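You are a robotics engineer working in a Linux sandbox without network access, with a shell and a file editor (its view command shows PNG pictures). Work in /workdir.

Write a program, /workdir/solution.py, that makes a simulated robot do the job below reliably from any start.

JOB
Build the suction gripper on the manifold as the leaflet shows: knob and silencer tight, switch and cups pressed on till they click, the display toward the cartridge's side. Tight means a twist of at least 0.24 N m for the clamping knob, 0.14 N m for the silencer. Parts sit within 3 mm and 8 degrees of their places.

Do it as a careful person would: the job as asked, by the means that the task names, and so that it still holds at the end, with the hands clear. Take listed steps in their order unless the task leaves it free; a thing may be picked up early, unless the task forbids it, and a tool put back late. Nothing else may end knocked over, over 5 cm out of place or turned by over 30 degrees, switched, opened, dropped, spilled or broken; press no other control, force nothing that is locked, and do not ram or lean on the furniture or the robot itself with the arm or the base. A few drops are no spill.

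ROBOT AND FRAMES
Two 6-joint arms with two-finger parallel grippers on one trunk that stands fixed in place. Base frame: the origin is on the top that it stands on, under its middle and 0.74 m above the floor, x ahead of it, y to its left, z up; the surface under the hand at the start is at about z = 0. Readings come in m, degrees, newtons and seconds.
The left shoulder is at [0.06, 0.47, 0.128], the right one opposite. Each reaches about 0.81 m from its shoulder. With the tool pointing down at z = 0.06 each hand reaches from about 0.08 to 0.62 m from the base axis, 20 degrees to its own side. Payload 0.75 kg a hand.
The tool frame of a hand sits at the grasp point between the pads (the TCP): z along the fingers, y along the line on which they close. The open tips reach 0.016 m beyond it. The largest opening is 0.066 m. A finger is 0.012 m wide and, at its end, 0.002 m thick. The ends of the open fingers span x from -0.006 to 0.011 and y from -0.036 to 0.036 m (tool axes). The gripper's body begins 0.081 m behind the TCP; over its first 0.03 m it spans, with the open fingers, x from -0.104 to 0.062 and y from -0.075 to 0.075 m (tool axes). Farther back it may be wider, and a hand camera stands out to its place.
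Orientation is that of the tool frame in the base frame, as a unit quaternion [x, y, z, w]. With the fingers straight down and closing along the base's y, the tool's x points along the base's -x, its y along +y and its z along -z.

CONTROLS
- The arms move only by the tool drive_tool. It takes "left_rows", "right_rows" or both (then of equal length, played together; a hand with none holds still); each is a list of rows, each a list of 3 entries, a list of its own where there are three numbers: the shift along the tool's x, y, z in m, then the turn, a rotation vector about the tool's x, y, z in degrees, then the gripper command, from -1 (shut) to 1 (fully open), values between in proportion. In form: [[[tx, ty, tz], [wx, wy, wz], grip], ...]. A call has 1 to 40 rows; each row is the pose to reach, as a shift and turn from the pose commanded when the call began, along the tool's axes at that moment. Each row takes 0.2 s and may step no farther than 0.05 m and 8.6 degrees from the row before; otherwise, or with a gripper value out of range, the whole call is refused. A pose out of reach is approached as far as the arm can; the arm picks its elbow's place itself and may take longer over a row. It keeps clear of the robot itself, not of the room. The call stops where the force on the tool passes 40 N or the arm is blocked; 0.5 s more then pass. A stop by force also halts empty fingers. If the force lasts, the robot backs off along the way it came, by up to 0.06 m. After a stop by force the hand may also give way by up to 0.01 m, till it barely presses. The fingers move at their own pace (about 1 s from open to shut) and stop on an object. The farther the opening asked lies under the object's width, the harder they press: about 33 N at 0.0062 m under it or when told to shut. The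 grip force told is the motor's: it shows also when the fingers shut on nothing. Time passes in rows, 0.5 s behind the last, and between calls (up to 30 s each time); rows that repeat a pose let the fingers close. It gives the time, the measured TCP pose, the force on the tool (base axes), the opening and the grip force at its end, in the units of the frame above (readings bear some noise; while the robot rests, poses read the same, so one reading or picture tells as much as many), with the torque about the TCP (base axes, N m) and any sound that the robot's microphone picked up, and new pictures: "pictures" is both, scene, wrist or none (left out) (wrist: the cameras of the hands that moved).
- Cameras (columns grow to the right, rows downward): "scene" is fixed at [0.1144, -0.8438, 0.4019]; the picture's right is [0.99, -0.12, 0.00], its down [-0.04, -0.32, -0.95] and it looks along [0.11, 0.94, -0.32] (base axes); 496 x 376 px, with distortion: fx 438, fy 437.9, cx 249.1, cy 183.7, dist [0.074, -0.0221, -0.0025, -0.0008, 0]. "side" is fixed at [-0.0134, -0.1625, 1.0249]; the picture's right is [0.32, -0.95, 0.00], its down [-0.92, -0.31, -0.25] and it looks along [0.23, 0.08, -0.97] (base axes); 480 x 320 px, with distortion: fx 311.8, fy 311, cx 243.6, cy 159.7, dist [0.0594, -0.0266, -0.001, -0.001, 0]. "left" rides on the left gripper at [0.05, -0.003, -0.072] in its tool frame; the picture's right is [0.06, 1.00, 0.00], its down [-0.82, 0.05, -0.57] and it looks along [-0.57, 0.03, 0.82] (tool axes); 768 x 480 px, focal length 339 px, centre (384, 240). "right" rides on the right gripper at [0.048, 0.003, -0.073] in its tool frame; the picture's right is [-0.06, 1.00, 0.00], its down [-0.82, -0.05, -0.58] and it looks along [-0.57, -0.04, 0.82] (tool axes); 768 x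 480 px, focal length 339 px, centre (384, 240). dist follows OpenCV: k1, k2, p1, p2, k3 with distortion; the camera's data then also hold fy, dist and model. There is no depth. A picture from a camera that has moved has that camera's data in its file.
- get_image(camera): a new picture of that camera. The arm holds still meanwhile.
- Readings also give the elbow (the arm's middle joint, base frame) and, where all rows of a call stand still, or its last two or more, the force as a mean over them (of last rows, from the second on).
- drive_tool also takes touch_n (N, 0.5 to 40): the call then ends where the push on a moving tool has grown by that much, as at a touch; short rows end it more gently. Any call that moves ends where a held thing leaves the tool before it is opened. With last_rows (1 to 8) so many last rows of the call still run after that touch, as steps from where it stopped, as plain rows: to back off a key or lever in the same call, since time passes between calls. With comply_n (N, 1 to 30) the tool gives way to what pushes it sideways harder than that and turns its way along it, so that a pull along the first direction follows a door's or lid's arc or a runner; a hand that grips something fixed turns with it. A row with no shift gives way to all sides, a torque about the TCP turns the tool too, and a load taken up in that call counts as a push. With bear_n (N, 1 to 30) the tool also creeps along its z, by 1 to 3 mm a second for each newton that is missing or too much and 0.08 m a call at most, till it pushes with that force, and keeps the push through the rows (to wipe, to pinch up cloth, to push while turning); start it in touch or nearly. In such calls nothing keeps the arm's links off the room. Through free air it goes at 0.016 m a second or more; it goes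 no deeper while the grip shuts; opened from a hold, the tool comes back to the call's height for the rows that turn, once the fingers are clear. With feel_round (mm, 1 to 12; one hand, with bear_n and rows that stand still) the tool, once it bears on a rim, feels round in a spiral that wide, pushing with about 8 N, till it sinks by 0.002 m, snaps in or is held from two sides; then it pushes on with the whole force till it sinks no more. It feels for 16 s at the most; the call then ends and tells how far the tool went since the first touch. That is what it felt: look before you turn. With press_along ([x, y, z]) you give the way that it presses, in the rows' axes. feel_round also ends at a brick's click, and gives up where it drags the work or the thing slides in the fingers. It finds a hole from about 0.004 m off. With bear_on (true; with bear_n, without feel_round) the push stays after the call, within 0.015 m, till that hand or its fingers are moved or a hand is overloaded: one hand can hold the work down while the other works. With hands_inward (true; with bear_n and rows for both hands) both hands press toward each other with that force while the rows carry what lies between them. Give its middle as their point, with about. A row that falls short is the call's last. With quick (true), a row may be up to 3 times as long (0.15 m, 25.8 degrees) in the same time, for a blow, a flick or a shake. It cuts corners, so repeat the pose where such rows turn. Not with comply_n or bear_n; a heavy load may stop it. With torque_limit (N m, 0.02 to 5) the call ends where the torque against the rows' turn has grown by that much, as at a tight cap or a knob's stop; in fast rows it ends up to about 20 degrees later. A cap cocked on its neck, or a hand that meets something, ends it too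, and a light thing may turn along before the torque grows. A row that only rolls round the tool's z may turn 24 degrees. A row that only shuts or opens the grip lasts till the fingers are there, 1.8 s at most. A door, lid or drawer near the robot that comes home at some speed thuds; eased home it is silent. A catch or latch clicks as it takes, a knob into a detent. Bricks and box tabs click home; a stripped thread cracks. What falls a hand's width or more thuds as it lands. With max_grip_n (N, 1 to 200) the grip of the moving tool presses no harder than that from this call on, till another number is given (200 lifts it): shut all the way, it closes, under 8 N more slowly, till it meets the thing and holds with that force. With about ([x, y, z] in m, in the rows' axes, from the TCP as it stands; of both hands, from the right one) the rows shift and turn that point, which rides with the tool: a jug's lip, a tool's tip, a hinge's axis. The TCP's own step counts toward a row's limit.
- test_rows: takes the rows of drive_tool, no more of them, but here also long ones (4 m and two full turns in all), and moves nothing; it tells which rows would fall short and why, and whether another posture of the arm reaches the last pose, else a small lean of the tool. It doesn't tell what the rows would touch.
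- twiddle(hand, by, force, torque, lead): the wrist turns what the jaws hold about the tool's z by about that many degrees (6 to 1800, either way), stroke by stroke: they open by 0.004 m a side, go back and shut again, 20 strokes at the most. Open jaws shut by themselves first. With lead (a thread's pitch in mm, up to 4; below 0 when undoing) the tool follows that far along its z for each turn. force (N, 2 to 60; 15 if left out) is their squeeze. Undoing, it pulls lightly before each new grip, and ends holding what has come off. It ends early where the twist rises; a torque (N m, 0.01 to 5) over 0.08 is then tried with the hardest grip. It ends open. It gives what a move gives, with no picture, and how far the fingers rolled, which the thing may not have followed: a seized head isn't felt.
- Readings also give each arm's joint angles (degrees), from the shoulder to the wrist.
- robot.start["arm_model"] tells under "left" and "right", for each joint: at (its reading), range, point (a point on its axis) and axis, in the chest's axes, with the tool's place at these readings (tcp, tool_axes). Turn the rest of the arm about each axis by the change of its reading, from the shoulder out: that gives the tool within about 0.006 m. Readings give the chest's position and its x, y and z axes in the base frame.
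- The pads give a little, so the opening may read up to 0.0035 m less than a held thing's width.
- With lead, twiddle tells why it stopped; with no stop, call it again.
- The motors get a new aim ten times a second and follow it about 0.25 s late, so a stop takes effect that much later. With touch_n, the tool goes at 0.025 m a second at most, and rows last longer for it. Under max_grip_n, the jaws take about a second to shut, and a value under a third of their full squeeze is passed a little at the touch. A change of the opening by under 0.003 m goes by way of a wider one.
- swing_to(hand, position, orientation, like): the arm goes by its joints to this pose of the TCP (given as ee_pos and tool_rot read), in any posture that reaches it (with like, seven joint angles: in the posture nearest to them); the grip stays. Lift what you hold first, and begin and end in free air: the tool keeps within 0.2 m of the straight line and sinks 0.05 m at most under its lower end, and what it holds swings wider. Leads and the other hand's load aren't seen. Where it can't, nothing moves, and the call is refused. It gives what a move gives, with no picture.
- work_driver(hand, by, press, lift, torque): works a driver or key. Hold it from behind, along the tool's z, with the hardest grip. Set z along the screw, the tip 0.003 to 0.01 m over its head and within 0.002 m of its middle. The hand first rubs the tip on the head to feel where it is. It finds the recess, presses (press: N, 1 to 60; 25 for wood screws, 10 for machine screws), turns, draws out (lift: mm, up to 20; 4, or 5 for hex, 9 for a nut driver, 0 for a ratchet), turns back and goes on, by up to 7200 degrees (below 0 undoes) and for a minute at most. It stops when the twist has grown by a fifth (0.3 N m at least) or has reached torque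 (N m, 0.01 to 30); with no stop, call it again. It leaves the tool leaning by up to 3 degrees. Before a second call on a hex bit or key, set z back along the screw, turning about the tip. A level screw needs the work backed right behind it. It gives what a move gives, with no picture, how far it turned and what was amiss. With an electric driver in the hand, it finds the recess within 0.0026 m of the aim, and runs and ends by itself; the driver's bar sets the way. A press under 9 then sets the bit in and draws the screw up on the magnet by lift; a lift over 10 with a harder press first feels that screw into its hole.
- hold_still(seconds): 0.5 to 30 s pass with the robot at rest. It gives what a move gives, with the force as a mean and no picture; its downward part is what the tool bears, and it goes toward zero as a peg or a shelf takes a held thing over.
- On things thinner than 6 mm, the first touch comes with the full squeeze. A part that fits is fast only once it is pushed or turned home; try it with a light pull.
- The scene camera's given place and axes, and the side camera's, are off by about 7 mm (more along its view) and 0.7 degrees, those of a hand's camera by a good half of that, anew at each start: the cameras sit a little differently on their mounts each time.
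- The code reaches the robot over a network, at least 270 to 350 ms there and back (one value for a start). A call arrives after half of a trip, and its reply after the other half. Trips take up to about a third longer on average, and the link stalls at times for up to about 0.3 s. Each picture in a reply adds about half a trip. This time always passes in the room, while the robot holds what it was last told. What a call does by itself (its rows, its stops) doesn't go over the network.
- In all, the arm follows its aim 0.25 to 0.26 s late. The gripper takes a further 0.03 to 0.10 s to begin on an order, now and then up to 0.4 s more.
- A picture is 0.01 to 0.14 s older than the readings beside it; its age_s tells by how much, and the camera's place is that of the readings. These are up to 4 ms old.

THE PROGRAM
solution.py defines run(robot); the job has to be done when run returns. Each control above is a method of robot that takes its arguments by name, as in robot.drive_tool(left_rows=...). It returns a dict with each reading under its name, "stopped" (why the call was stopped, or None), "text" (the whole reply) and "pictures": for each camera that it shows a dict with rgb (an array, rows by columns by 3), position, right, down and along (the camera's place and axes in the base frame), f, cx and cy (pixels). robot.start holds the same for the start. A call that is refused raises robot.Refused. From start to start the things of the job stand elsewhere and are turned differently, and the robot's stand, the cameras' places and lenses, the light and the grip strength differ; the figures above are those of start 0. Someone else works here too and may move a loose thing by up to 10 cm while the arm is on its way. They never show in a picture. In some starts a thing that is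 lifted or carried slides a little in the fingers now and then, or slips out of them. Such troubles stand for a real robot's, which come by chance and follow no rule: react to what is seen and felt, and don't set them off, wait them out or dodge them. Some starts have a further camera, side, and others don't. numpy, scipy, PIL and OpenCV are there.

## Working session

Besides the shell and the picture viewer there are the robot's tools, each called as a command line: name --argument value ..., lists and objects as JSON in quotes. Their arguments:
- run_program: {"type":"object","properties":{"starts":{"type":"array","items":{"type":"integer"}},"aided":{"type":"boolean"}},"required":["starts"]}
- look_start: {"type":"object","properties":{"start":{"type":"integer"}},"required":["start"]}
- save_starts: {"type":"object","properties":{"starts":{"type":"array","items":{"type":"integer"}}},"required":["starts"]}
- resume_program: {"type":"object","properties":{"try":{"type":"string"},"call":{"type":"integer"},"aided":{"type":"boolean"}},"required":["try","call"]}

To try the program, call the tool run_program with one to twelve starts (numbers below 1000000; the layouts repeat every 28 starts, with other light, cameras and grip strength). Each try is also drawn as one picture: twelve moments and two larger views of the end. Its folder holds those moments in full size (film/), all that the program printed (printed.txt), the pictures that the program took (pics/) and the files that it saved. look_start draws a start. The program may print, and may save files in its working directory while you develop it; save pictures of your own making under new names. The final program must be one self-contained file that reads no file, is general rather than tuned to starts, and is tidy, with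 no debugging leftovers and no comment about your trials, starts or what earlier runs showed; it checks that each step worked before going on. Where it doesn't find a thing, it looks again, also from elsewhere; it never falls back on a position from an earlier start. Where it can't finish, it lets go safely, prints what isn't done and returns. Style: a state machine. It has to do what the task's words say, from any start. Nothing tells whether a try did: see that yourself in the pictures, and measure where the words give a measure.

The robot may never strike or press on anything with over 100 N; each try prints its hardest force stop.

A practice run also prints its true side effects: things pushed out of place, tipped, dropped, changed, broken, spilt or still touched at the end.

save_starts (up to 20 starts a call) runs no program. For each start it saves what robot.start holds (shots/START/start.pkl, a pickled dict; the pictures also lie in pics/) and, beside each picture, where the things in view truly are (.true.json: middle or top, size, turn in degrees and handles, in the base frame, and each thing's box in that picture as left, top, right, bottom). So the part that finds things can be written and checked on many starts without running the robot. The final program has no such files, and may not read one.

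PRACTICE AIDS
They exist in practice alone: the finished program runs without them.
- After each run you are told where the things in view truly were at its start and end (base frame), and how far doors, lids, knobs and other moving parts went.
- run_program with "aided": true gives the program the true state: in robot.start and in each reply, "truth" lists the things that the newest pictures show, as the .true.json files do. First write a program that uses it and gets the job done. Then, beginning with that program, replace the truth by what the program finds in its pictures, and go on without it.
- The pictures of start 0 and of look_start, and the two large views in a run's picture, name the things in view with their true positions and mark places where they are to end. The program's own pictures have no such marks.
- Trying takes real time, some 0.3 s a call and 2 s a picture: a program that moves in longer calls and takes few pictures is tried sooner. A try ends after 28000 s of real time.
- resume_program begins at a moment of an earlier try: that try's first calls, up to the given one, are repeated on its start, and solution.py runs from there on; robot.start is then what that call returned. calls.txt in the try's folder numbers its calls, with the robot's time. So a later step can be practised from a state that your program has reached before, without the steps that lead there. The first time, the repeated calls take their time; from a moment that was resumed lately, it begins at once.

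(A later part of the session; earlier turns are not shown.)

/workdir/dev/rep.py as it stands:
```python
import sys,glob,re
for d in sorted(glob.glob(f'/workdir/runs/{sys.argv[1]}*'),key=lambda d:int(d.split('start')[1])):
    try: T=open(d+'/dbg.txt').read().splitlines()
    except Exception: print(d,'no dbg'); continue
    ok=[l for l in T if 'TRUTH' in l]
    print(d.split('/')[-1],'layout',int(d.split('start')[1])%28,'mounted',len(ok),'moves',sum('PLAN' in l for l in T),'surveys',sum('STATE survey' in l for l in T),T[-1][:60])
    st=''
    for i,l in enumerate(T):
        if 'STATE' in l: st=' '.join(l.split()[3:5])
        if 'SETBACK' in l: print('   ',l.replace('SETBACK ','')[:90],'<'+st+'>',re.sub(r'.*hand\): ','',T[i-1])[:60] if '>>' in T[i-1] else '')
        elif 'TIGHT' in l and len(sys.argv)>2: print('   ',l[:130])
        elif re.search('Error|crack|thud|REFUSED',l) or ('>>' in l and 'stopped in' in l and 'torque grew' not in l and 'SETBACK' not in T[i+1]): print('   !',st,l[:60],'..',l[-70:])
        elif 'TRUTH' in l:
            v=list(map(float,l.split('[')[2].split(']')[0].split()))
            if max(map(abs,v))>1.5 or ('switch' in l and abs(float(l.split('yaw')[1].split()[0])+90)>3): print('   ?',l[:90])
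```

run_program --starts '[162,116,118,119,120,121,122,123,124,126,129,130]' --aided true

```text
start 162: the program ran to its end; ended at 1190 s after 647 calls; force stops 0; side effects: none; picture: runs/025_start162/film.png
truly, at the start (base frame, m): ejector cartridge middle [0.326, -0.014, 0.01], turned -64.0 degrees; cross plate middle [0.346, 0.455, 0.006], turned 86.0 degrees; spring plunger middle [0.318, -0.259, 0.025], turned -172.0 degrees; spring plunger middle [0.096, -0.354, 0.025], turned 49.0 degrees; spring plunger middle [0.391, 0.101, 0.025], turned -114.0 degrees; spring plunger middle [0.403, 0.003, 0.025], turned -21.0 degrees; clamping knob middle [0.397, 0.219, 0.014], turned 134.0 degrees; silencer middle [0.31, 0.293, 0.033], turned 155.0 degrees; vacuum switch middle [0.189, 0.474, 0.022], turned -152.0 degrees; suction cup middle [0.094, 0.176, 0.013], turned 150.0 degrees; suction cup middle [0.228, -0.069, 0.013], turned -138.0 degrees; suction cup middle [0.177, 0.166, 0.013], turned 24.0 degrees; suction cup middle [0.104, -0.098, 0.013], turned -37.0 degrees; fittings holder middle [0.19, 0.335, 0.012], turned -90.0 degrees; leaflet middle [0.578, 0.033, 0.133], turned -80.0 degrees; plunger holder middle [0.29, -0.14, 0.008], turned -90.0 degrees
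truly, at the end (base frame, m): ejector cartridge middle [0.31, 0.1, 0.039], turned -90.0 degrees; cross plate middle [0.33, 0.1, 0.064], turned 45.0 degrees; spring plunger middle [0.282, 0.148, 0.082], turned -115.0 degrees; spring plunger middle [0.282, 0.052, 0.082], turned 125.0 degrees; spring plunger middle [0.378, 0.148, 0.082], turned -162.0 degrees; spring plunger middle [0.378, 0.052, 0.082], turned 39.0 degrees; clamping knob middle [0.33, 0.1, 0.084], turned 136.0 degrees; silencer middle [0.33, 0.047, 0.083], turned 140.0 degrees; vacuum switch middle [0.33, 0.153, 0.071], turned -90.0 degrees; suction cup middle [0.378, 0.052, 0.112], turned -150.0 degrees; suction cup middle [0.282, 0.148, 0.112], turned -153.0 degrees; suction cup middle [0.378, 0.148, 0.112], turned 55.0 degrees; suction cup middle [0.282, 0.052, 0.112], turned 54.0 degrees; fittings holder middle [0.19, 0.335, 0.012], turned -90.0 degrees; plunger holder middle [0.288, -0.141, 0.008], turned -92.0 degrees

start 116: the program ran to its end; ended at 1292 s after 645 calls; force stops 0; side effects: none; picture: runs/025_start116/film.png
truly, at the start (base frame, m): ejector cartridge middle [0.28, 0.152, 0.01], turned 102.0 degrees; cross plate middle [0.301, 0.327, 0.006], turned -87.0 degrees; spring plunger middle [0.163, -0.084, 0.025], turned 118.0 degrees; spring plunger middle [0.105, 0.086, 0.025], turned 12.0 degrees; spring plunger middle [0.053, -0.148, 0.025], turned 55.0 degrees; spring plunger middle [0.313, -0.347, 0.025], turned 112.0 degrees; clamping knob middle [0.022, -0.219, 0.014], turned 19.0 degrees; silencer middle [0.047, 0.143, 0.033], turned 18.0 degrees; vacuum switch middle [0.007, 0.283, 0.022], turned 94.0 degrees; suction cup middle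 [0.2, 0.14, 0.013], turned 132.0 degrees; suction cup middle [0.106, 0.144, 0.013], turned 162.0 degrees; suction cup middle [0.213, 0.022, 0.013], turned 83.0 degrees; suction cup middle [0.372, -0.154, 0.013], turned -92.0 degrees; plunger holder middle [0.24, -0.19, 0.008], turned -90.0 degrees; leaflet middle [0.556, 0.07, 0.133], turned -87.0 degrees; fittings holder middle [0.14, 0.285, 0.012], turned -90.0 degrees
truly, at the end (base frame, m): ejector cartridge middle [0.26, 0.05, 0.039], turned -90.0 degrees; cross plate middle [0.28, 0.05, 0.064], turned -135.0 degrees; spring plunger middle [0.329, 0.098, 0.082], turned 147.0 degrees; spring plunger middle [0.233, 0.099, 0.082], turned 40.0 degrees; spring plunger middle [0.328, 0.001, 0.082], turned -6.0 degrees; spring plunger middle [0.232, 0.003, 0.082], turned 111.0 degrees; clamping knob middle [0.28, 0.05, 0.084], turned -26.0 degrees; silencer middle [0.28, -0.003, 0.083], turned 63.0 degrees; vacuum switch middle [0.28, 0.103, 0.071], turned -90.0 degrees; suction cup middle [0.233, 0.099, 0.112], turned 146.0 degrees; suction cup middle [0.329, 0.098, 0.112], turned -169.0 degrees; suction cup middle [0.328, 0.001, 0.112], turned 126.0 degrees; suction cup middle [0.232, 0.003, 0.112], turned -92.0 degrees; fittings holder middle [0.14, 0.285, 0.012], turned -90.0 degrees; plunger holder middle [0.24, -0.19, 0.008], turned -90.0 degrees

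start 118: the program ran to its end; ended at 1290 s after 671 calls; force stops 0; side effects: none; picture: runs/025_start118/film.png
truly, at the start (base frame, m): ejector cartridge middle [0.307, 0.195, 0.01], turned -78.0 degrees; cross plate middle [0.374, 0.369, 0.006], turned 178.0 degrees; spring plunger middle [0.482, -0.007, 0.025], turned -9.0 degrees; spring plunger middle [0.385, 0.136, 0.025], turned 52.0 degrees; spring plunger middle [0.265, -0.029, 0.025], turned -102.0 degrees; spring plunger middle [0.164, -0.242, 0.025], turned 26.0 degrees; clamping knob middle [0.099, 0.074, 0.014], turned -50.0 degrees; silencer middle [0.43, 0.227, 0.033], turned -6.0 degrees; vacuum switch middle [0.274, 0.092, 0.022], turned 6.0 degrees; suction cup middle [0.171, -0.186, 0.013], turned -128.0 degrees; suction cup middle [0.499, -0.107, 0.013], turned 121.0 degrees; suction cup middle [0.453, -0.197, 0.013], turned -86.0 degrees; suction cup middle [0.273, -0.301, 0.013], turned 14.0 degrees; plunger holder middle [0.34, -0.19, 0.008], turned -90.0 degrees; fittings holder middle [0.231, 0.288, 0.012], turned -90.0 degrees; leaflet middle [0.651, 0.106, 0.133], turned -91.0 degrees
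truly, at the end (base frame, m): ejector cartridge middle [0.36, 0.05, 0.039], turned -90.0 degrees; cross plate middle [0.38, 0.05, 0.064], turned 135.0 degrees; spring plunger middle [0.332, 0.098, 0.082], turned -54.0 degrees; spring plunger middle [0.332, 0.002, 0.082], turned 81.0 degrees; spring plunger middle [0.428, 0.098, 0.082], turned -86.0 degrees; spring plunger middle [0.428, 0.002, 0.082], turned -22.0 degrees; clamping knob middle [0.38, 0.05, 0.084], turned -165.0 degrees; silencer middle [0.38, -0.003, 0.083], turned -50.0 degrees; vacuum switch middle [0.38, 0.103, 0.071], turned -90.0 degrees; suction cup middle [0.428, 0.098, 0.112], turned -97.0 degrees; suction cup middle [0.332, 0.098, 0.112], turned 136.0 degrees; suction cup middle [0.428, 0.002, 0.112], turned -71.0 degrees; suction cup middle [0.332, 0.002, 0.112], turned 29.0 degrees; fittings holder middle [0.231, 0.288, 0.012], turned -90.0 degrees; plunger holder middle [0.34, -0.19, 0.008], turned -90.0 degrees

start 119: the program ran to its end; ended at 1368 s after 740 calls; force stops 0; side effects: none; picture: runs/025_start119/film.png
truly, at the start (base frame, m): ejector cartridge middle [0.1, 0.11, 0.01], turned 120.0 degrees; cross plate middle [0.378, 0.254, 0.006], turned -97.0 degrees; spring plunger middle [0.398, -0.032, 0.025], turned -45.0 degrees; spring plunger middle [0.392, -0.087, 0.025], turned 13.0 degrees; spring plunger middle [0.265, -0.003, 0.025], turned 150.0 degrees; spring plunger middle [0.357, -0.094, 0.025], turned 170.0 degrees; clamping knob middle [0.104, 0.189, 0.014], turned 89.0 degrees; silencer middle [0.254, -0.052, 0.033], turned -91.0 degrees; vacuum switch middle [0.306, 0.397, 0.022], turned -59.0 degrees; suction cup middle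 [0.418, -0.161, 0.013], turned -25.0 degrees; suction cup middle [0.001, -0.222, 0.013], turned 11.0 degrees; suction cup middle [0.162, -0.156, 0.013], turned 147.0 degrees; suction cup middle [0.129, -0.264, 0.013], turned 167.0 degrees; plunger holder middle [0.29, -0.24, 0.008], turned -90.0 degrees; fittings holder middle [0.19, 0.235, 0.012], turned -90.0 degrees; leaflet middle [0.586, -0.081, 0.133], turned -92.0 degrees
truly, at the end (base frame, m): ejector cartridge middle [0.31, 0.0, 0.039], turned -90.0 degrees; cross plate middle [0.33, 0.0, 0.064], turned -135.0 degrees; spring plunger middle [0.378, -0.048, 0.082], turned -29.0 degrees; spring plunger middle [0.281, 0.048, 0.082], turned -77.0 degrees; spring plunger middle [0.378, 0.048, 0.082], turned 121.0 degrees; spring plunger middle [0.282, -0.048, 0.082], turned 109.0 degrees; clamping knob middle [0.33, 0.0, 0.084], turned 64.0 degrees; silencer middle [0.33, -0.053, 0.083], turned -75.0 degrees; vacuum switch middle [0.33, 0.053, 0.071], turned -90.0 degrees; suction cup middle [0.281, 0.048, 0.112], turned -11.0 degrees; suction cup middle [0.378, 0.048, 0.112], turned -34.0 degrees; suction cup middle [0.378, -0.048, 0.112], turned 136.0 degrees; suction cup middle [0.282, -0.048, 0.112], turned 121.0 degrees; plunger holder middle [0.29, -0.24, 0.008], turned -90.0 degrees; fittings holder middle [0.19, 0.235, 0.012], turned -90.0 degrees
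Setback: the cup is not where it was.

start 120: the program ran to its end; ended at 1372 s after 759 calls; force stops 0; side effects: none; picture: runs/025_start120/film.png
truly, at the start (base frame, m): ejector cartridge middle [0.302, 0.102, 0.01], turned 129.0 degrees; cross plate middle [0.35, 0.186, 0.006], turned -1.0 degrees; spring plunger middle [0.138, 0.061, 0.025], turned -13.0 degrees; spring plunger middle [0.283, -0.108, 0.025], turned 8.0 degrees; spring plunger middle [0.167, -0.064, 0.025], turned 34.0 degrees; spring plunger middle [0.383, -0.151, 0.025], turned 30.0 degrees; clamping knob middle [0.213, 0.019, 0.014], turned -163.0 degrees; silencer middle [0.143, 0.117, 0.033], turned -32.0 degrees; vacuum switch middle [0.068, 0.102, 0.022], turned 160.0 degrees; suction cup middle [0.061, -0.146, 0.013], turned -95.0 degrees; suction cup middle [0.416, 0.053, 0.013], turned -58.0 degrees; suction cup middle [0.237, -0.049, 0.013], turned -160.0 degrees; suction cup middle [0.194, -0.265, 0.013], turned -33.0 degrees; plunger holder middle [0.29, -0.24, 0.008], turned -90.0 degrees; leaflet middle [0.579, -0.109, 0.133], turned -84.0 degrees; fittings holder middle [0.19, 0.235, 0.012], turned -90.0 degrees
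truly, at the end (base frame, m): ejector cartridge middle [0.31, 0.0, 0.039], turned 90.0 degrees; cross plate middle [0.33, 0.001, 0.064], turned -45.0 degrees; spring plunger middle [0.378, 0.049, 0.082], turned 30.0 degrees; spring plunger middle [0.282, -0.047, 0.082], turned -22.0 degrees; spring plunger middle [0.378, -0.048, 0.082], turned -11.0 degrees; spring plunger middle [0.282, 0.048, 0.082], turned 31.0 degrees; clamping knob middle [0.33, 0.0, 0.084], turned 170.0 degrees; silencer middle [0.33, -0.053, 0.083], turned -47.0 degrees; vacuum switch middle [0.33, 0.053, 0.071], turned -90.0 degrees; suction cup middle [0.282, 0.048, 0.112], turned -125.0 degrees; suction cup middle [0.282, -0.047, 0.112], turned 167.0 degrees; suction cup middle [0.378, 0.049, 0.112], turned -132.0 degrees; suction cup middle [0.378, -0.048, 0.112], turned -48.0 degrees; plunger holder middle [0.29, -0.24, 0.008], turned -90.0 degrees; fittings holder middle [0.19, 0.235, 0.012], turned -90.0 degrees; leaflet middle [0.579, -0.109, 0.133], turned -84.0 degrees

start 121: the program ran to its end; ended at 1333 s after 743 calls; force stops 0; side effects: none; picture: runs/025_start121/film.png
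truly, at the start (base frame, m): ejector cartridge middle [0.207, 0.14, 0.01], turned -138.0 degrees; cross plate middle [0.505, 0.32, 0.006], turned -167.0 degrees; spring plunger middle [0.325, 0.135, 0.025], turned 125.0 degrees; spring plunger middle [0.193, 0.027, 0.025], turned -78.0 degrees; spring plunger middle [0.364, -0.355, 0.025], turned 29.0 degrees; spring plunger middle [0.317, -0.065, 0.025], turned -101.0 degrees; clamping knob middle [0.275, 0.048, 0.014], turned 122.0 degrees; silencer middle [0.12, 0.276, 0.033], turned -134.0 degrees; vacuum switch middle [0.309, 0.357, 0.022], turned 145.0 degrees; suction cup middle [0.464, -0.027, 0.013], turned 95.0 degrees; suction cup middle [0.464, -0.15, 0.013], turned -152.0 degrees; suction cup middle [0.405, -0.133, 0.013], turned 77.0 degrees; suction cup middle [0.123, -0.201, 0.013], turned 46.0 degrees; plunger holder middle [0.34, -0.19, 0.008], turned -90.0 degrees; fittings holder middle [0.24, 0.285, 0.012], turned -90.0 degrees; leaflet middle [0.617, -0.007, 0.133], turned -94.0 degrees
truly, at the end (base frame, m): ejector cartridge middle [0.36, 0.05, 0.039], turned -90.0 degrees; cross plate middle [0.38, 0.05, 0.064], turned 136.0 degrees; spring plunger middle [0.331, 0.098, 0.082], turned 111.0 degrees; spring plunger middle [0.427, 0.098, 0.082], turned -50.0 degrees; spring plunger middle [0.332, 0.001, 0.082], turned 44.0 degrees; spring plunger middle [0.428, 0.003, 0.082], turned -146.0 degrees; clamping knob middle [0.38, 0.05, 0.084], turned 137.0 degrees; silencer middle [0.38, -0.003, 0.083], turned -132.0 degrees; vacuum switch middle [0.38, 0.103, 0.071], turned -90.0 degrees; suction cup middle [0.427, 0.098, 0.112], turned -159.0 degrees; suction cup middle [0.332, 0.001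, 0.112], turned 179.0 degrees; suction cup middle [0.331, 0.098, 0.112], turned 92.0 degrees; suction cup middle [0.428, 0.003, 0.112], turned 16.0 degrees; fittings holder middle [0.24, 0.285, 0.012], turned -90.0 degrees; plunger holder middle [0.34, -0.19, 0.008], turned -90.0 degrees

start 122: the program ran to its end; ended at 1452 s after 771 calls; force stops 0; side effects: none; picture: runs/025_start122/film.png
truly, at the start (base frame, m): ejector cartridge middle [0.239, 0.274, 0.01], turned -79.0 degrees; cross plate middle [0.315, 0.18, 0.006], turned -64.0 degrees; spring plunger middle [0.316, -0.266, 0.025], turned -87.0 degrees; spring plunger middle [0.336, -0.096, 0.025], turned 146.0 degrees; spring plunger middle [0.14, -0.045, 0.025], turned -50.0 degrees; spring plunger middle [0.3, 0.043, 0.025], turned -144.0 degrees; clamping knob middle [0.132, -0.211, 0.014], turned 82.0 degrees; silencer middle [-0.043, 0.205, 0.033], turned -45.0 degrees; vacuum switch middle [0.256, 0.071, 0.014], turned -14.0 degrees; suction cup middle [0.387, -0.163, 0.013], turned 145.0 degrees; suction cup middle [0.189, -0.05, 0.013], turned 176.0 degrees; suction cup middle [0.317, -0.412, 0.013], turned 90.0 degrees; suction cup middle [0.199, -0.133, 0.013], turned 108.0 degrees; plunger holder middle [0.24, -0.29, 0.008], turned -90.0 degrees; fittings holder middle [0.14, 0.185, 0.012], turned -90.0 degrees; leaflet middle [0.545, -0.043, 0.133], turned -89.0 degrees
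truly, at the end (base frame, m): ejector cartridge middle [0.26, -0.05, 0.039], turned -90.0 degrees; cross plate middle [0.28, -0.05, 0.064], turned -45.0 degrees; spring plunger middle [0.328, -0.099, 0.082], turned -88.0 degrees; spring plunger middle [0.232, -0.002, 0.082], turned 176.0 degrees; spring plunger middle [0.328, -0.003, 0.082], turned -18.0 degrees; spring plunger middle [0.232, -0.098, 0.082], turned -101.0 degrees; clamping knob middle [0.28, -0.05, 0.084], turned 56.0 degrees; silencer middle [0.28, -0.103, 0.083], turned -30.0 degrees; vacuum switch middle [0.28, 0.003, 0.071], turned -90.0 degrees; suction cup middle [0.232, -0.098, 0.112], turned 100.0 degrees; suction cup middle [0.328, -0.003, 0.112], turned 146.0 degrees; suction cup middle [0.328, -0.099, 0.112], turned 120.0 degrees; suction cup middle [0.232, -0.002, 0.112], turned 122.0 degrees; plunger holder middle [0.24, -0.29, 0.008], turned -90.0 degrees; fittings holder middle [0.14, 0.185, 0.012], turned -90.0 degrees

start 123: the program ran to its end; ended at 1341 s after 686 calls; force stops 0; side effects: none; picture: runs/025_start123/film.png
truly, at the start (base frame, m): ejector cartridge middle [0.301, 0.135, 0.01], turned -76.0 degrees; cross plate middle [0.384, 0.251, 0.006], turned -3.0 degrees; spring plunger middle [0.229, -0.237, 0.025], turned 0.0 degrees; spring plunger middle [0.431, -0.085, 0.025], turned 88.0 degrees; spring plunger middle [0.31, -0.334, 0.025], turned 17.0 degrees; spring plunger middle [0.359, -0.065, 0.025], turned 80.0 degrees; clamping knob middle [0.412, -0.154, 0.014], turned -117.0 degrees; silencer middle [0.333, 0.389, 0.033], turned -7.0 degrees; vacuum switch middle [0.176, 0.07, 0.022], turned -73.0 degrees; suction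 cup middle [0.208, 0.01, 0.013], turned 167.0 degrees; suction cup middle [0.291, -0.004, 0.013], turned -165.0 degrees; suction cup middle [0.102, 0.022, 0.013], turned -120.0 degrees; suction cup middle [0.224, -0.154, 0.013], turned -175.0 degrees; plunger holder middle [0.34, -0.19, 0.008], turned -90.0 degrees; leaflet middle [0.602, 0.146, 0.133], turned -96.0 degrees; fittings holder middle [0.24, 0.285, 0.012], turned -90.0 degrees
truly, at the end (base frame, m): ejector cartridge middle [0.36, 0.05, 0.039], turned -90.0 degrees; cross plate middle [0.38, 0.05, 0.064], turned -45.0 degrees; spring plunger middle [0.332, 0.003, 0.082], turned -32.0 degrees; spring plunger middle [0.428, 0.002, 0.082], turned 58.0 degrees; spring plunger middle [0.333, 0.099, 0.082], turned 46.0 degrees; spring plunger middle [0.428, 0.098, 0.082], turned 49.0 degrees; clamping knob middle [0.38, 0.05, 0.084], turned -70.0 degrees; silencer middle [0.38, -0.003, 0.083], turned -53.0 degrees; vacuum switch middle [0.38, 0.103, 0.071], turned -90.0 degrees; suction cup middle [0.333, 0.099, 0.112], turned -178.0 degrees; suction cup middle [0.428, 0.098, 0.112], turned -180.0 degrees; suction cup middle [0.332, 0.003, 0.112], turned -16.0 degrees; suction cup middle [0.428, 0.002, 0.112], turned 169.0 degrees; fittings holder middle [0.24, 0.285, 0.012], turned -90.0 degrees; plunger holder middle [0.34, -0.19, 0.008], turned -90.0 degrees; leaflet middle [0.602, 0.146, 0.133], turned -96.0 degrees

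start 124: the program ran to its end; ended at 1310 s after 714 calls; force stops 0; side effects: none; picture: runs/025_start124/film.png
truly, at the start (base frame, m): ejector cartridge middle [0.386, 0.273, 0.01], turned -163.0 degrees; cross plate middle [0.412, 0.202, 0.006], turned 60.0 degrees; spring plunger middle [0.435, -0.033, 0.025], turned 156.0 degrees; spring plunger middle [0.165, 0.08, 0.025], turned -149.0 degrees; spring plunger middle [0.279, 0.008, 0.025], turned -102.0 degrees; spring plunger middle [0.242, -0.138, 0.025], turned 143.0 degrees; clamping knob middle [0.159, 0.015, 0.014], turned 154.0 degrees; silencer middle [0.195, 0.374, 0.033], turned 155.0 degrees; vacuum switch middle [0.255, 0.073, 0.022], turned 147.0 degrees; suction cup middle [0.311, -0.1, 0.013], turned -49.0 degrees; suction cup middle [0.438, -0.122, 0.013], turned -172.0 degrees; suction cup middle [0.071, -0.182, 0.013], turned 51.0 degrees; suction cup middle [0.357, -0.422, 0.013], turned 7.0 degrees; plunger holder middle [0.34, -0.24, 0.008], turned -90.0 degrees; fittings holder middle [0.24, 0.235, 0.012], turned -90.0 degrees; leaflet middle [0.643, 0.057, 0.133], turned -89.0 degrees
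truly, at the end (base frame, m): ejector cartridge middle [0.36, 0.0, 0.039], turned 90.0 degrees; cross plate middle [0.38, 0.0, 0.064], turned 45.0 degrees; spring plunger middle [0.428, 0.048, 0.082], turned -101.0 degrees; spring plunger middle [0.332, -0.048, 0.082], turned 166.0 degrees; spring plunger middle [0.332, 0.048, 0.082], turned -88.0 degrees; spring plunger middle [0.428, -0.049, 0.082], turned 112.0 degrees; clamping knob middle [0.38, 0.0, 0.084], turned 124.0 degrees; silencer middle [0.38, -0.053, 0.083], turned 65.0 degrees; vacuum switch middle [0.38, 0.053, 0.071], turned -90.0 degrees; suction cup middle [0.428, 0.048, 0.112], turned -48.0 degrees; suction cup middle [0.332, -0.048, 0.112], turned 173.0 degrees; suction cup middle [0.428, -0.049, 0.112], turned 5.0 degrees; suction cup middle [0.332, 0.048, 0.112], turned 50.0 degrees; plunger holder middle [0.34, -0.24, 0.008], turned -90.0 degrees; fittings holder middle [0.24, 0.235, 0.012], turned -90.0 degrees

start 126: the program ran to its end; ended at 1325 s after 673 calls; force stops 0; side effects: none; picture: runs/025_start126/film.png
truly, at the start (base frame, m): ejector cartridge middle [0.319, 0.305, 0.01], turned 177.0 degrees; cross plate middle [0.417, 0.342, 0.006], turned 113.0 degrees; spring plunger middle [0.255, -0.256, 0.025], turned 17.0 degrees; spring plunger middle [0.265, -0.143, 0.025], turned -69.0 degrees; spring plunger middle [0.417, -0.172, 0.025], turned 19.0 degrees; spring plunger middle [0.21, -0.078, 0.025], turned -179.0 degrees; clamping knob middle [0.181, 0.044, 0.014], turned -23.0 degrees; silencer middle [0.283, 0.152, 0.033], turned 52.0 degrees; vacuum switch middle [0.276, 0.06, 0.022], turned 44.0 degrees; suction cup middle [0.45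, 0.003, 0.013], turned 73.0 degrees; suction cup middle [0.148, -0.159, 0.013], turned 91.0 degrees; suction cup middle [0.507, -0.076, 0.013], turned 117.0 degrees; suction cup middle [0.21, -0.169, 0.013], turned 115.0 degrees; plunger holder middle [0.34, -0.09, 0.008], turned -90.0 degrees; fittings holder middle [0.24, 0.385, 0.012], turned -90.0 degrees; leaflet middle [0.655, 0.118, 0.133], turned -92.0 degrees
truly, at the end (base frame, m): ejector cartridge middle [0.359, 0.15, 0.039], turned 91.0 degrees; cross plate middle [0.38, 0.15, 0.064], turned 45.0 degrees; spring plunger middle [0.332, 0.102, 0.082], turned 12.0 degrees; spring plunger middle [0.427, 0.101, 0.082], turned 8.0 degrees; spring plunger middle [0.332, 0.198, 0.082], turned 63.0 degrees; spring plunger middle [0.428, 0.198, 0.082], turned -135.0 degrees; clamping knob middle [0.38, 0.15, 0.084], turned -135.0 degrees; silencer middle [0.38, 0.097, 0.083], turned 53.0 degrees; vacuum switch middle [0.38, 0.203, 0.071], turned -90.0 degrees; suction cup middle [0.428, 0.198, 0.112], turned 118.0 degrees; suction cup middle [0.427, 0.101, 0.112], turned 152.0 degrees; suction cup middle [0.332, 0.102, 0.112], turned 118.0 degrees; suction cup middle [0.332, 0.198, 0.112], turned 145.0 degrees; fittings holder middle [0.24, 0.385, 0.012], turned -90.0 degrees; plunger holder middle [0.34, -0.09, 0.008], turned -90.0 degrees
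Setback: the knob is not where it was.

start 129: the program ran to its end; ended at 1418 s after 741 calls; force stops 0; side effects: none; picture: runs/025_start129/film.png
truly, at the start (base frame, m): ejector cartridge middle [0.395, 0.213, 0.022], turned -117.0 degrees; cross plate middle [0.421, 0.214, 0.006], turned 92.0 degrees; spring plunger middle [0.399, -0.126, 0.025], turned 115.0 degrees; spring plunger middle [0.48, 0.088, 0.025], turned -5.0 degrees; spring plunger middle [0.261, -0.013, 0.025], turned 171.0 degrees; spring plunger middle [0.233, -0.322, 0.025], turned 101.0 degrees; clamping knob middle [0.411, -0.391, 0.014], turned 41.0 degrees; silencer middle [0.309, 0.075, 0.033], turned 166.0 degrees; vacuum switch middle [0.246, 0.123, 0.022], turned 170.0 degrees; suction cup middle [0.482, -0.097, 0.013], turned -17.0 degrees; suction cup middle [0.217, -0.095, 0.013], turned 176.0 degrees; suction cup middle [0.113, 0.0, 0.013], turned -160.0 degrees; suction cup middle [0.228, -0.25, 0.013], turned 78.0 degrees; plunger holder middle [0.34, -0.24, 0.008], turned -90.0 degrees; fittings holder middle [0.24, 0.235, 0.012], turned -90.0 degrees; leaflet middle [0.643, -0.004, 0.133], turned -94.0 degrees
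truly, at the end (base frame, m): ejector cartridge middle [0.36, 0.0, 0.039], turned -89.0 degrees; cross plate middle [0.38, 0.001, 0.064], turned 45.0 degrees; spring plunger middle [0.428, -0.048, 0.082], turned 101.0 degrees; spring plunger middle [0.332, 0.049, 0.082], turned -20.0 degrees; spring plunger middle [0.428, 0.049, 0.082], turned -144.0 degrees; spring plunger middle [0.331, -0.047, 0.082], turned 56.0 degrees; clamping knob middle [0.38, 0.0, 0.084], turned -30.0 degrees; silencer middle [0.38, -0.053, 0.083], turned 125.0 degrees; vacuum switch middle [0.38, 0.053, 0.071], turned -90.0 degrees; suction cup middle [0.332, 0.049, 0.112], turned -46.0 degrees; suction cup middle [0.428, 0.049, 0.112], turned -152.0 degrees; suction cup middle [0.331, -0.047, 0.112], turned 166.0 degrees; suction cup middle [0.428, -0.048, 0.112], turned 61.0 degrees; plunger holder middle [0.34, -0.24, 0.008], turned -90.0 degrees; fittings holder middle [0.24, 0.235, 0.012], turned -90.0 degrees
Setback: the cup is not where it was.

start 130: the program ran to its end; ended at 1341 s after 700 calls; force stops 0; side effects: none; picture: runs/025_start130/film.png
truly, at the start (base frame, m): ejector cartridge middle [0.339, 0.352, 0.015], turned -103.0 degrees; cross plate middle [0.382, 0.402, 0.006], turned 91.0 degrees; spring plunger middle [0.259, -0.065, 0.025], turned -109.0 degrees; spring plunger middle [0.461, 0.014, 0.025], turned -24.0 degrees; spring plunger middle [0.397, -0.102, 0.025], turned -8.0 degrees; spring plunger middle [0.332, 0.043, 0.025], turned 167.0 degrees; clamping knob middle [0.454, 0.15, 0.014], turned -102.0 degrees; silencer middle [0.126, 0.227, 0.033], turned -144.0 degrees; vacuum switch middle [0.403, 0.249, 0.022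], turned 159.0 degrees; suction cup middle [0.23, 0.261, 0.013], turned 140.0 degrees; suction cup middle [0.127, -0.116, 0.013], turned -145.0 degrees; suction cup middle [0.223, -0.305, 0.013], turned 130.0 degrees; suction cup middle [0.222, -0.015, 0.013], turned 5.0 degrees; fittings holder middle [0.24, 0.385, 0.012], turned -90.0 degrees; leaflet middle [0.608, 0.228, 0.133], turned -95.0 degrees; plunger holder middle [0.34, -0.09, 0.008], turned -90.0 degrees
truly, at the end (base frame, m): ejector cartridge middle [0.36, 0.15, 0.039], turned -90.0 degrees; cross plate middle [0.38, 0.15, 0.064], turned 46.0 degrees; spring plunger middle [0.428, 0.199, 0.082], turned -65.0 degrees; spring plunger middle [0.332, 0.198, 0.082], turned -83.0 degrees; spring plunger middle [0.332, 0.102, 0.082], turned -23.0 degrees; spring plunger middle [0.429, 0.102, 0.082], turned 107.0 degrees; clamping knob middle [0.38, 0.15, 0.084], turned 16.0 degrees; silencer middle [0.38, 0.097, 0.083], turned -127.0 degrees; vacuum switch middle [0.38, 0.203, 0.071], turned -91.0 degrees; suction cup middle [0.332, 0.198, 0.112], turned 153.0 degrees; suction cup middle [0.429, 0.102, 0.112], turned -85.0 degrees; suction cup middle [0.332, 0.102, 0.112], turned -126.0 degrees; suction cup middle [0.428, 0.199, 0.112], turned 49.0 degrees; fittings holder middle [0.24, 0.385, 0.012], turned -90.0 degrees; leaflet middle [0.608, 0.228, 0.133], turned -95.0 degrees; plunger holder middle [0.34, -0.09, 0.008], turned -90.0 degrees
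Setback: the switch is not where it was.
```

```bash
cd /workdir; python3 dev/rep.py 025
```

```text
025_start116 layout 4 mounted 13 moves 14 surveys 1 [645 1292s] real 1648.85 cpu 93.1
025_start118 layout 6 mounted 13 moves 15 surveys 1 [671 1290s] real 1667.25 cpu 91.7
025_start119 layout 7 mounted 13 moves 17 surveys 1 [740 1368s] real 1734.79 cpu 98.59
    [569 1095s] the cup is not where it was <reach cup> 
025_start120 layout 8 mounted 13 moves 17 surveys 1 [759 1372s] real 1722.38 cpu 98.43
025_start121 layout 9 mounted 13 moves 16 surveys 1 [743 1333s] real 1681.28 cpu 101.05
025_start122 layout 10 mounted 13 moves 18 surveys 1 [771 1452s] real 1799.26 cpu 110.25
025_start123 layout 11 mounted 13 moves 16 surveys 1 [686 1341s] real 1633.67 cpu 88.75
025_start124 layout 12 mounted 13 moves 16 surveys 1 [714 1310s] real 1638.3 cpu 95.37
025_start126 layout 14 mounted 13 moves 15 surveys 1 [673 1325s] real 1620.81 cpu 91.39
    [182 404s] the knob is not where it was <reach knob> 
025_start129 layout 17 mounted 13 moves 16 surveys 1 [741 1418s] real 1689.69 cpu 99.07
    [691 1319s] the cup is not where it was <reach cup> 
025_start130 layout 18 mounted 13 moves 15 surveys 1 [700 1341s] real 1672.03 cpu 98.89
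    [363 760s] the switch is not where it was <reach switch> 
025_start162 layout 22 mounted 13 moves 15 surveys 1 [647 1190s] real 1568.61 cpu 93.3
```

```bash
cd /workdir && cat dev/build.py && wc -l src/* && python3 dev/build.py final && awk 'length>100' solution.py | head && wc -l solution.py
```

```text
import sys,glob,re
def source(final=False,extra=None):
    parts=[open(f).read().strip('\n') for f in sorted(glob.glob('/workdir/src/p*.py'))]
    s='\n\n\n'.join(parts)+'\n'
    if final: return ''.join(l for l in s.splitlines(True) if not l.rstrip().endswith('#dbg'))
    s+='\n\n'+open('/workdir/dev/harness.py').read()
    if extra: s+='\n\n'+open(extra).read()
    return s+'\n\nif "run" in globals(): run = _wrap(run)\n'
if __name__=='__main__':
    a=sys.argv[1] if len(sys.argv)>1 else None
    if a=='resume':   # build.py resume RUN CALL [exp.py]
        import pickle,base64
        f=open(sorted(glob.glob(f'/workdir/runs/{sys.argv[2]}'))[-1]+'/notes.pkl','rb'); N=[]
        while True:
            try: N.append(pickle.load(f))
            except Exception: break
        st=[kw for n,k,kw in N if k=='state' and n==int(sys.argv[3])][0]
        body=open(sys.argv[4]).read() if len(sys.argv)>4 else f"def go(job): job.first = job.{st['name']}; job.run()"
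        open('/tmp/resume.py','w').write(f"import base64\n{body}\ndef run(robot):\n    go(thaw(base64.b64decode({base64.b64encode(st['job'])!r})))\n"); a='/tmp/resume.py'; print(st['name'])
    s=source(a=='final',None if a=='final' else a); compile(s,'solution.py','exec'); open('/workdir/solution.py','w').write(s); open('/workdir/dev/sol.py','w').write(source()); print(len(s.splitlines()),'lines')
   14 src/p0_head.py
   77 src/p1_geom.py
  237 src/p2_shapes.py
  124 src/p3_kin.py
  381 src/p4_view.py
  209 src/p5_arm.py
  249 src/p6_scene.py
  210 src/p7_plan.py
  470 src/p8_job.py
 1971 total
1945 lines
1945 solution.py
```

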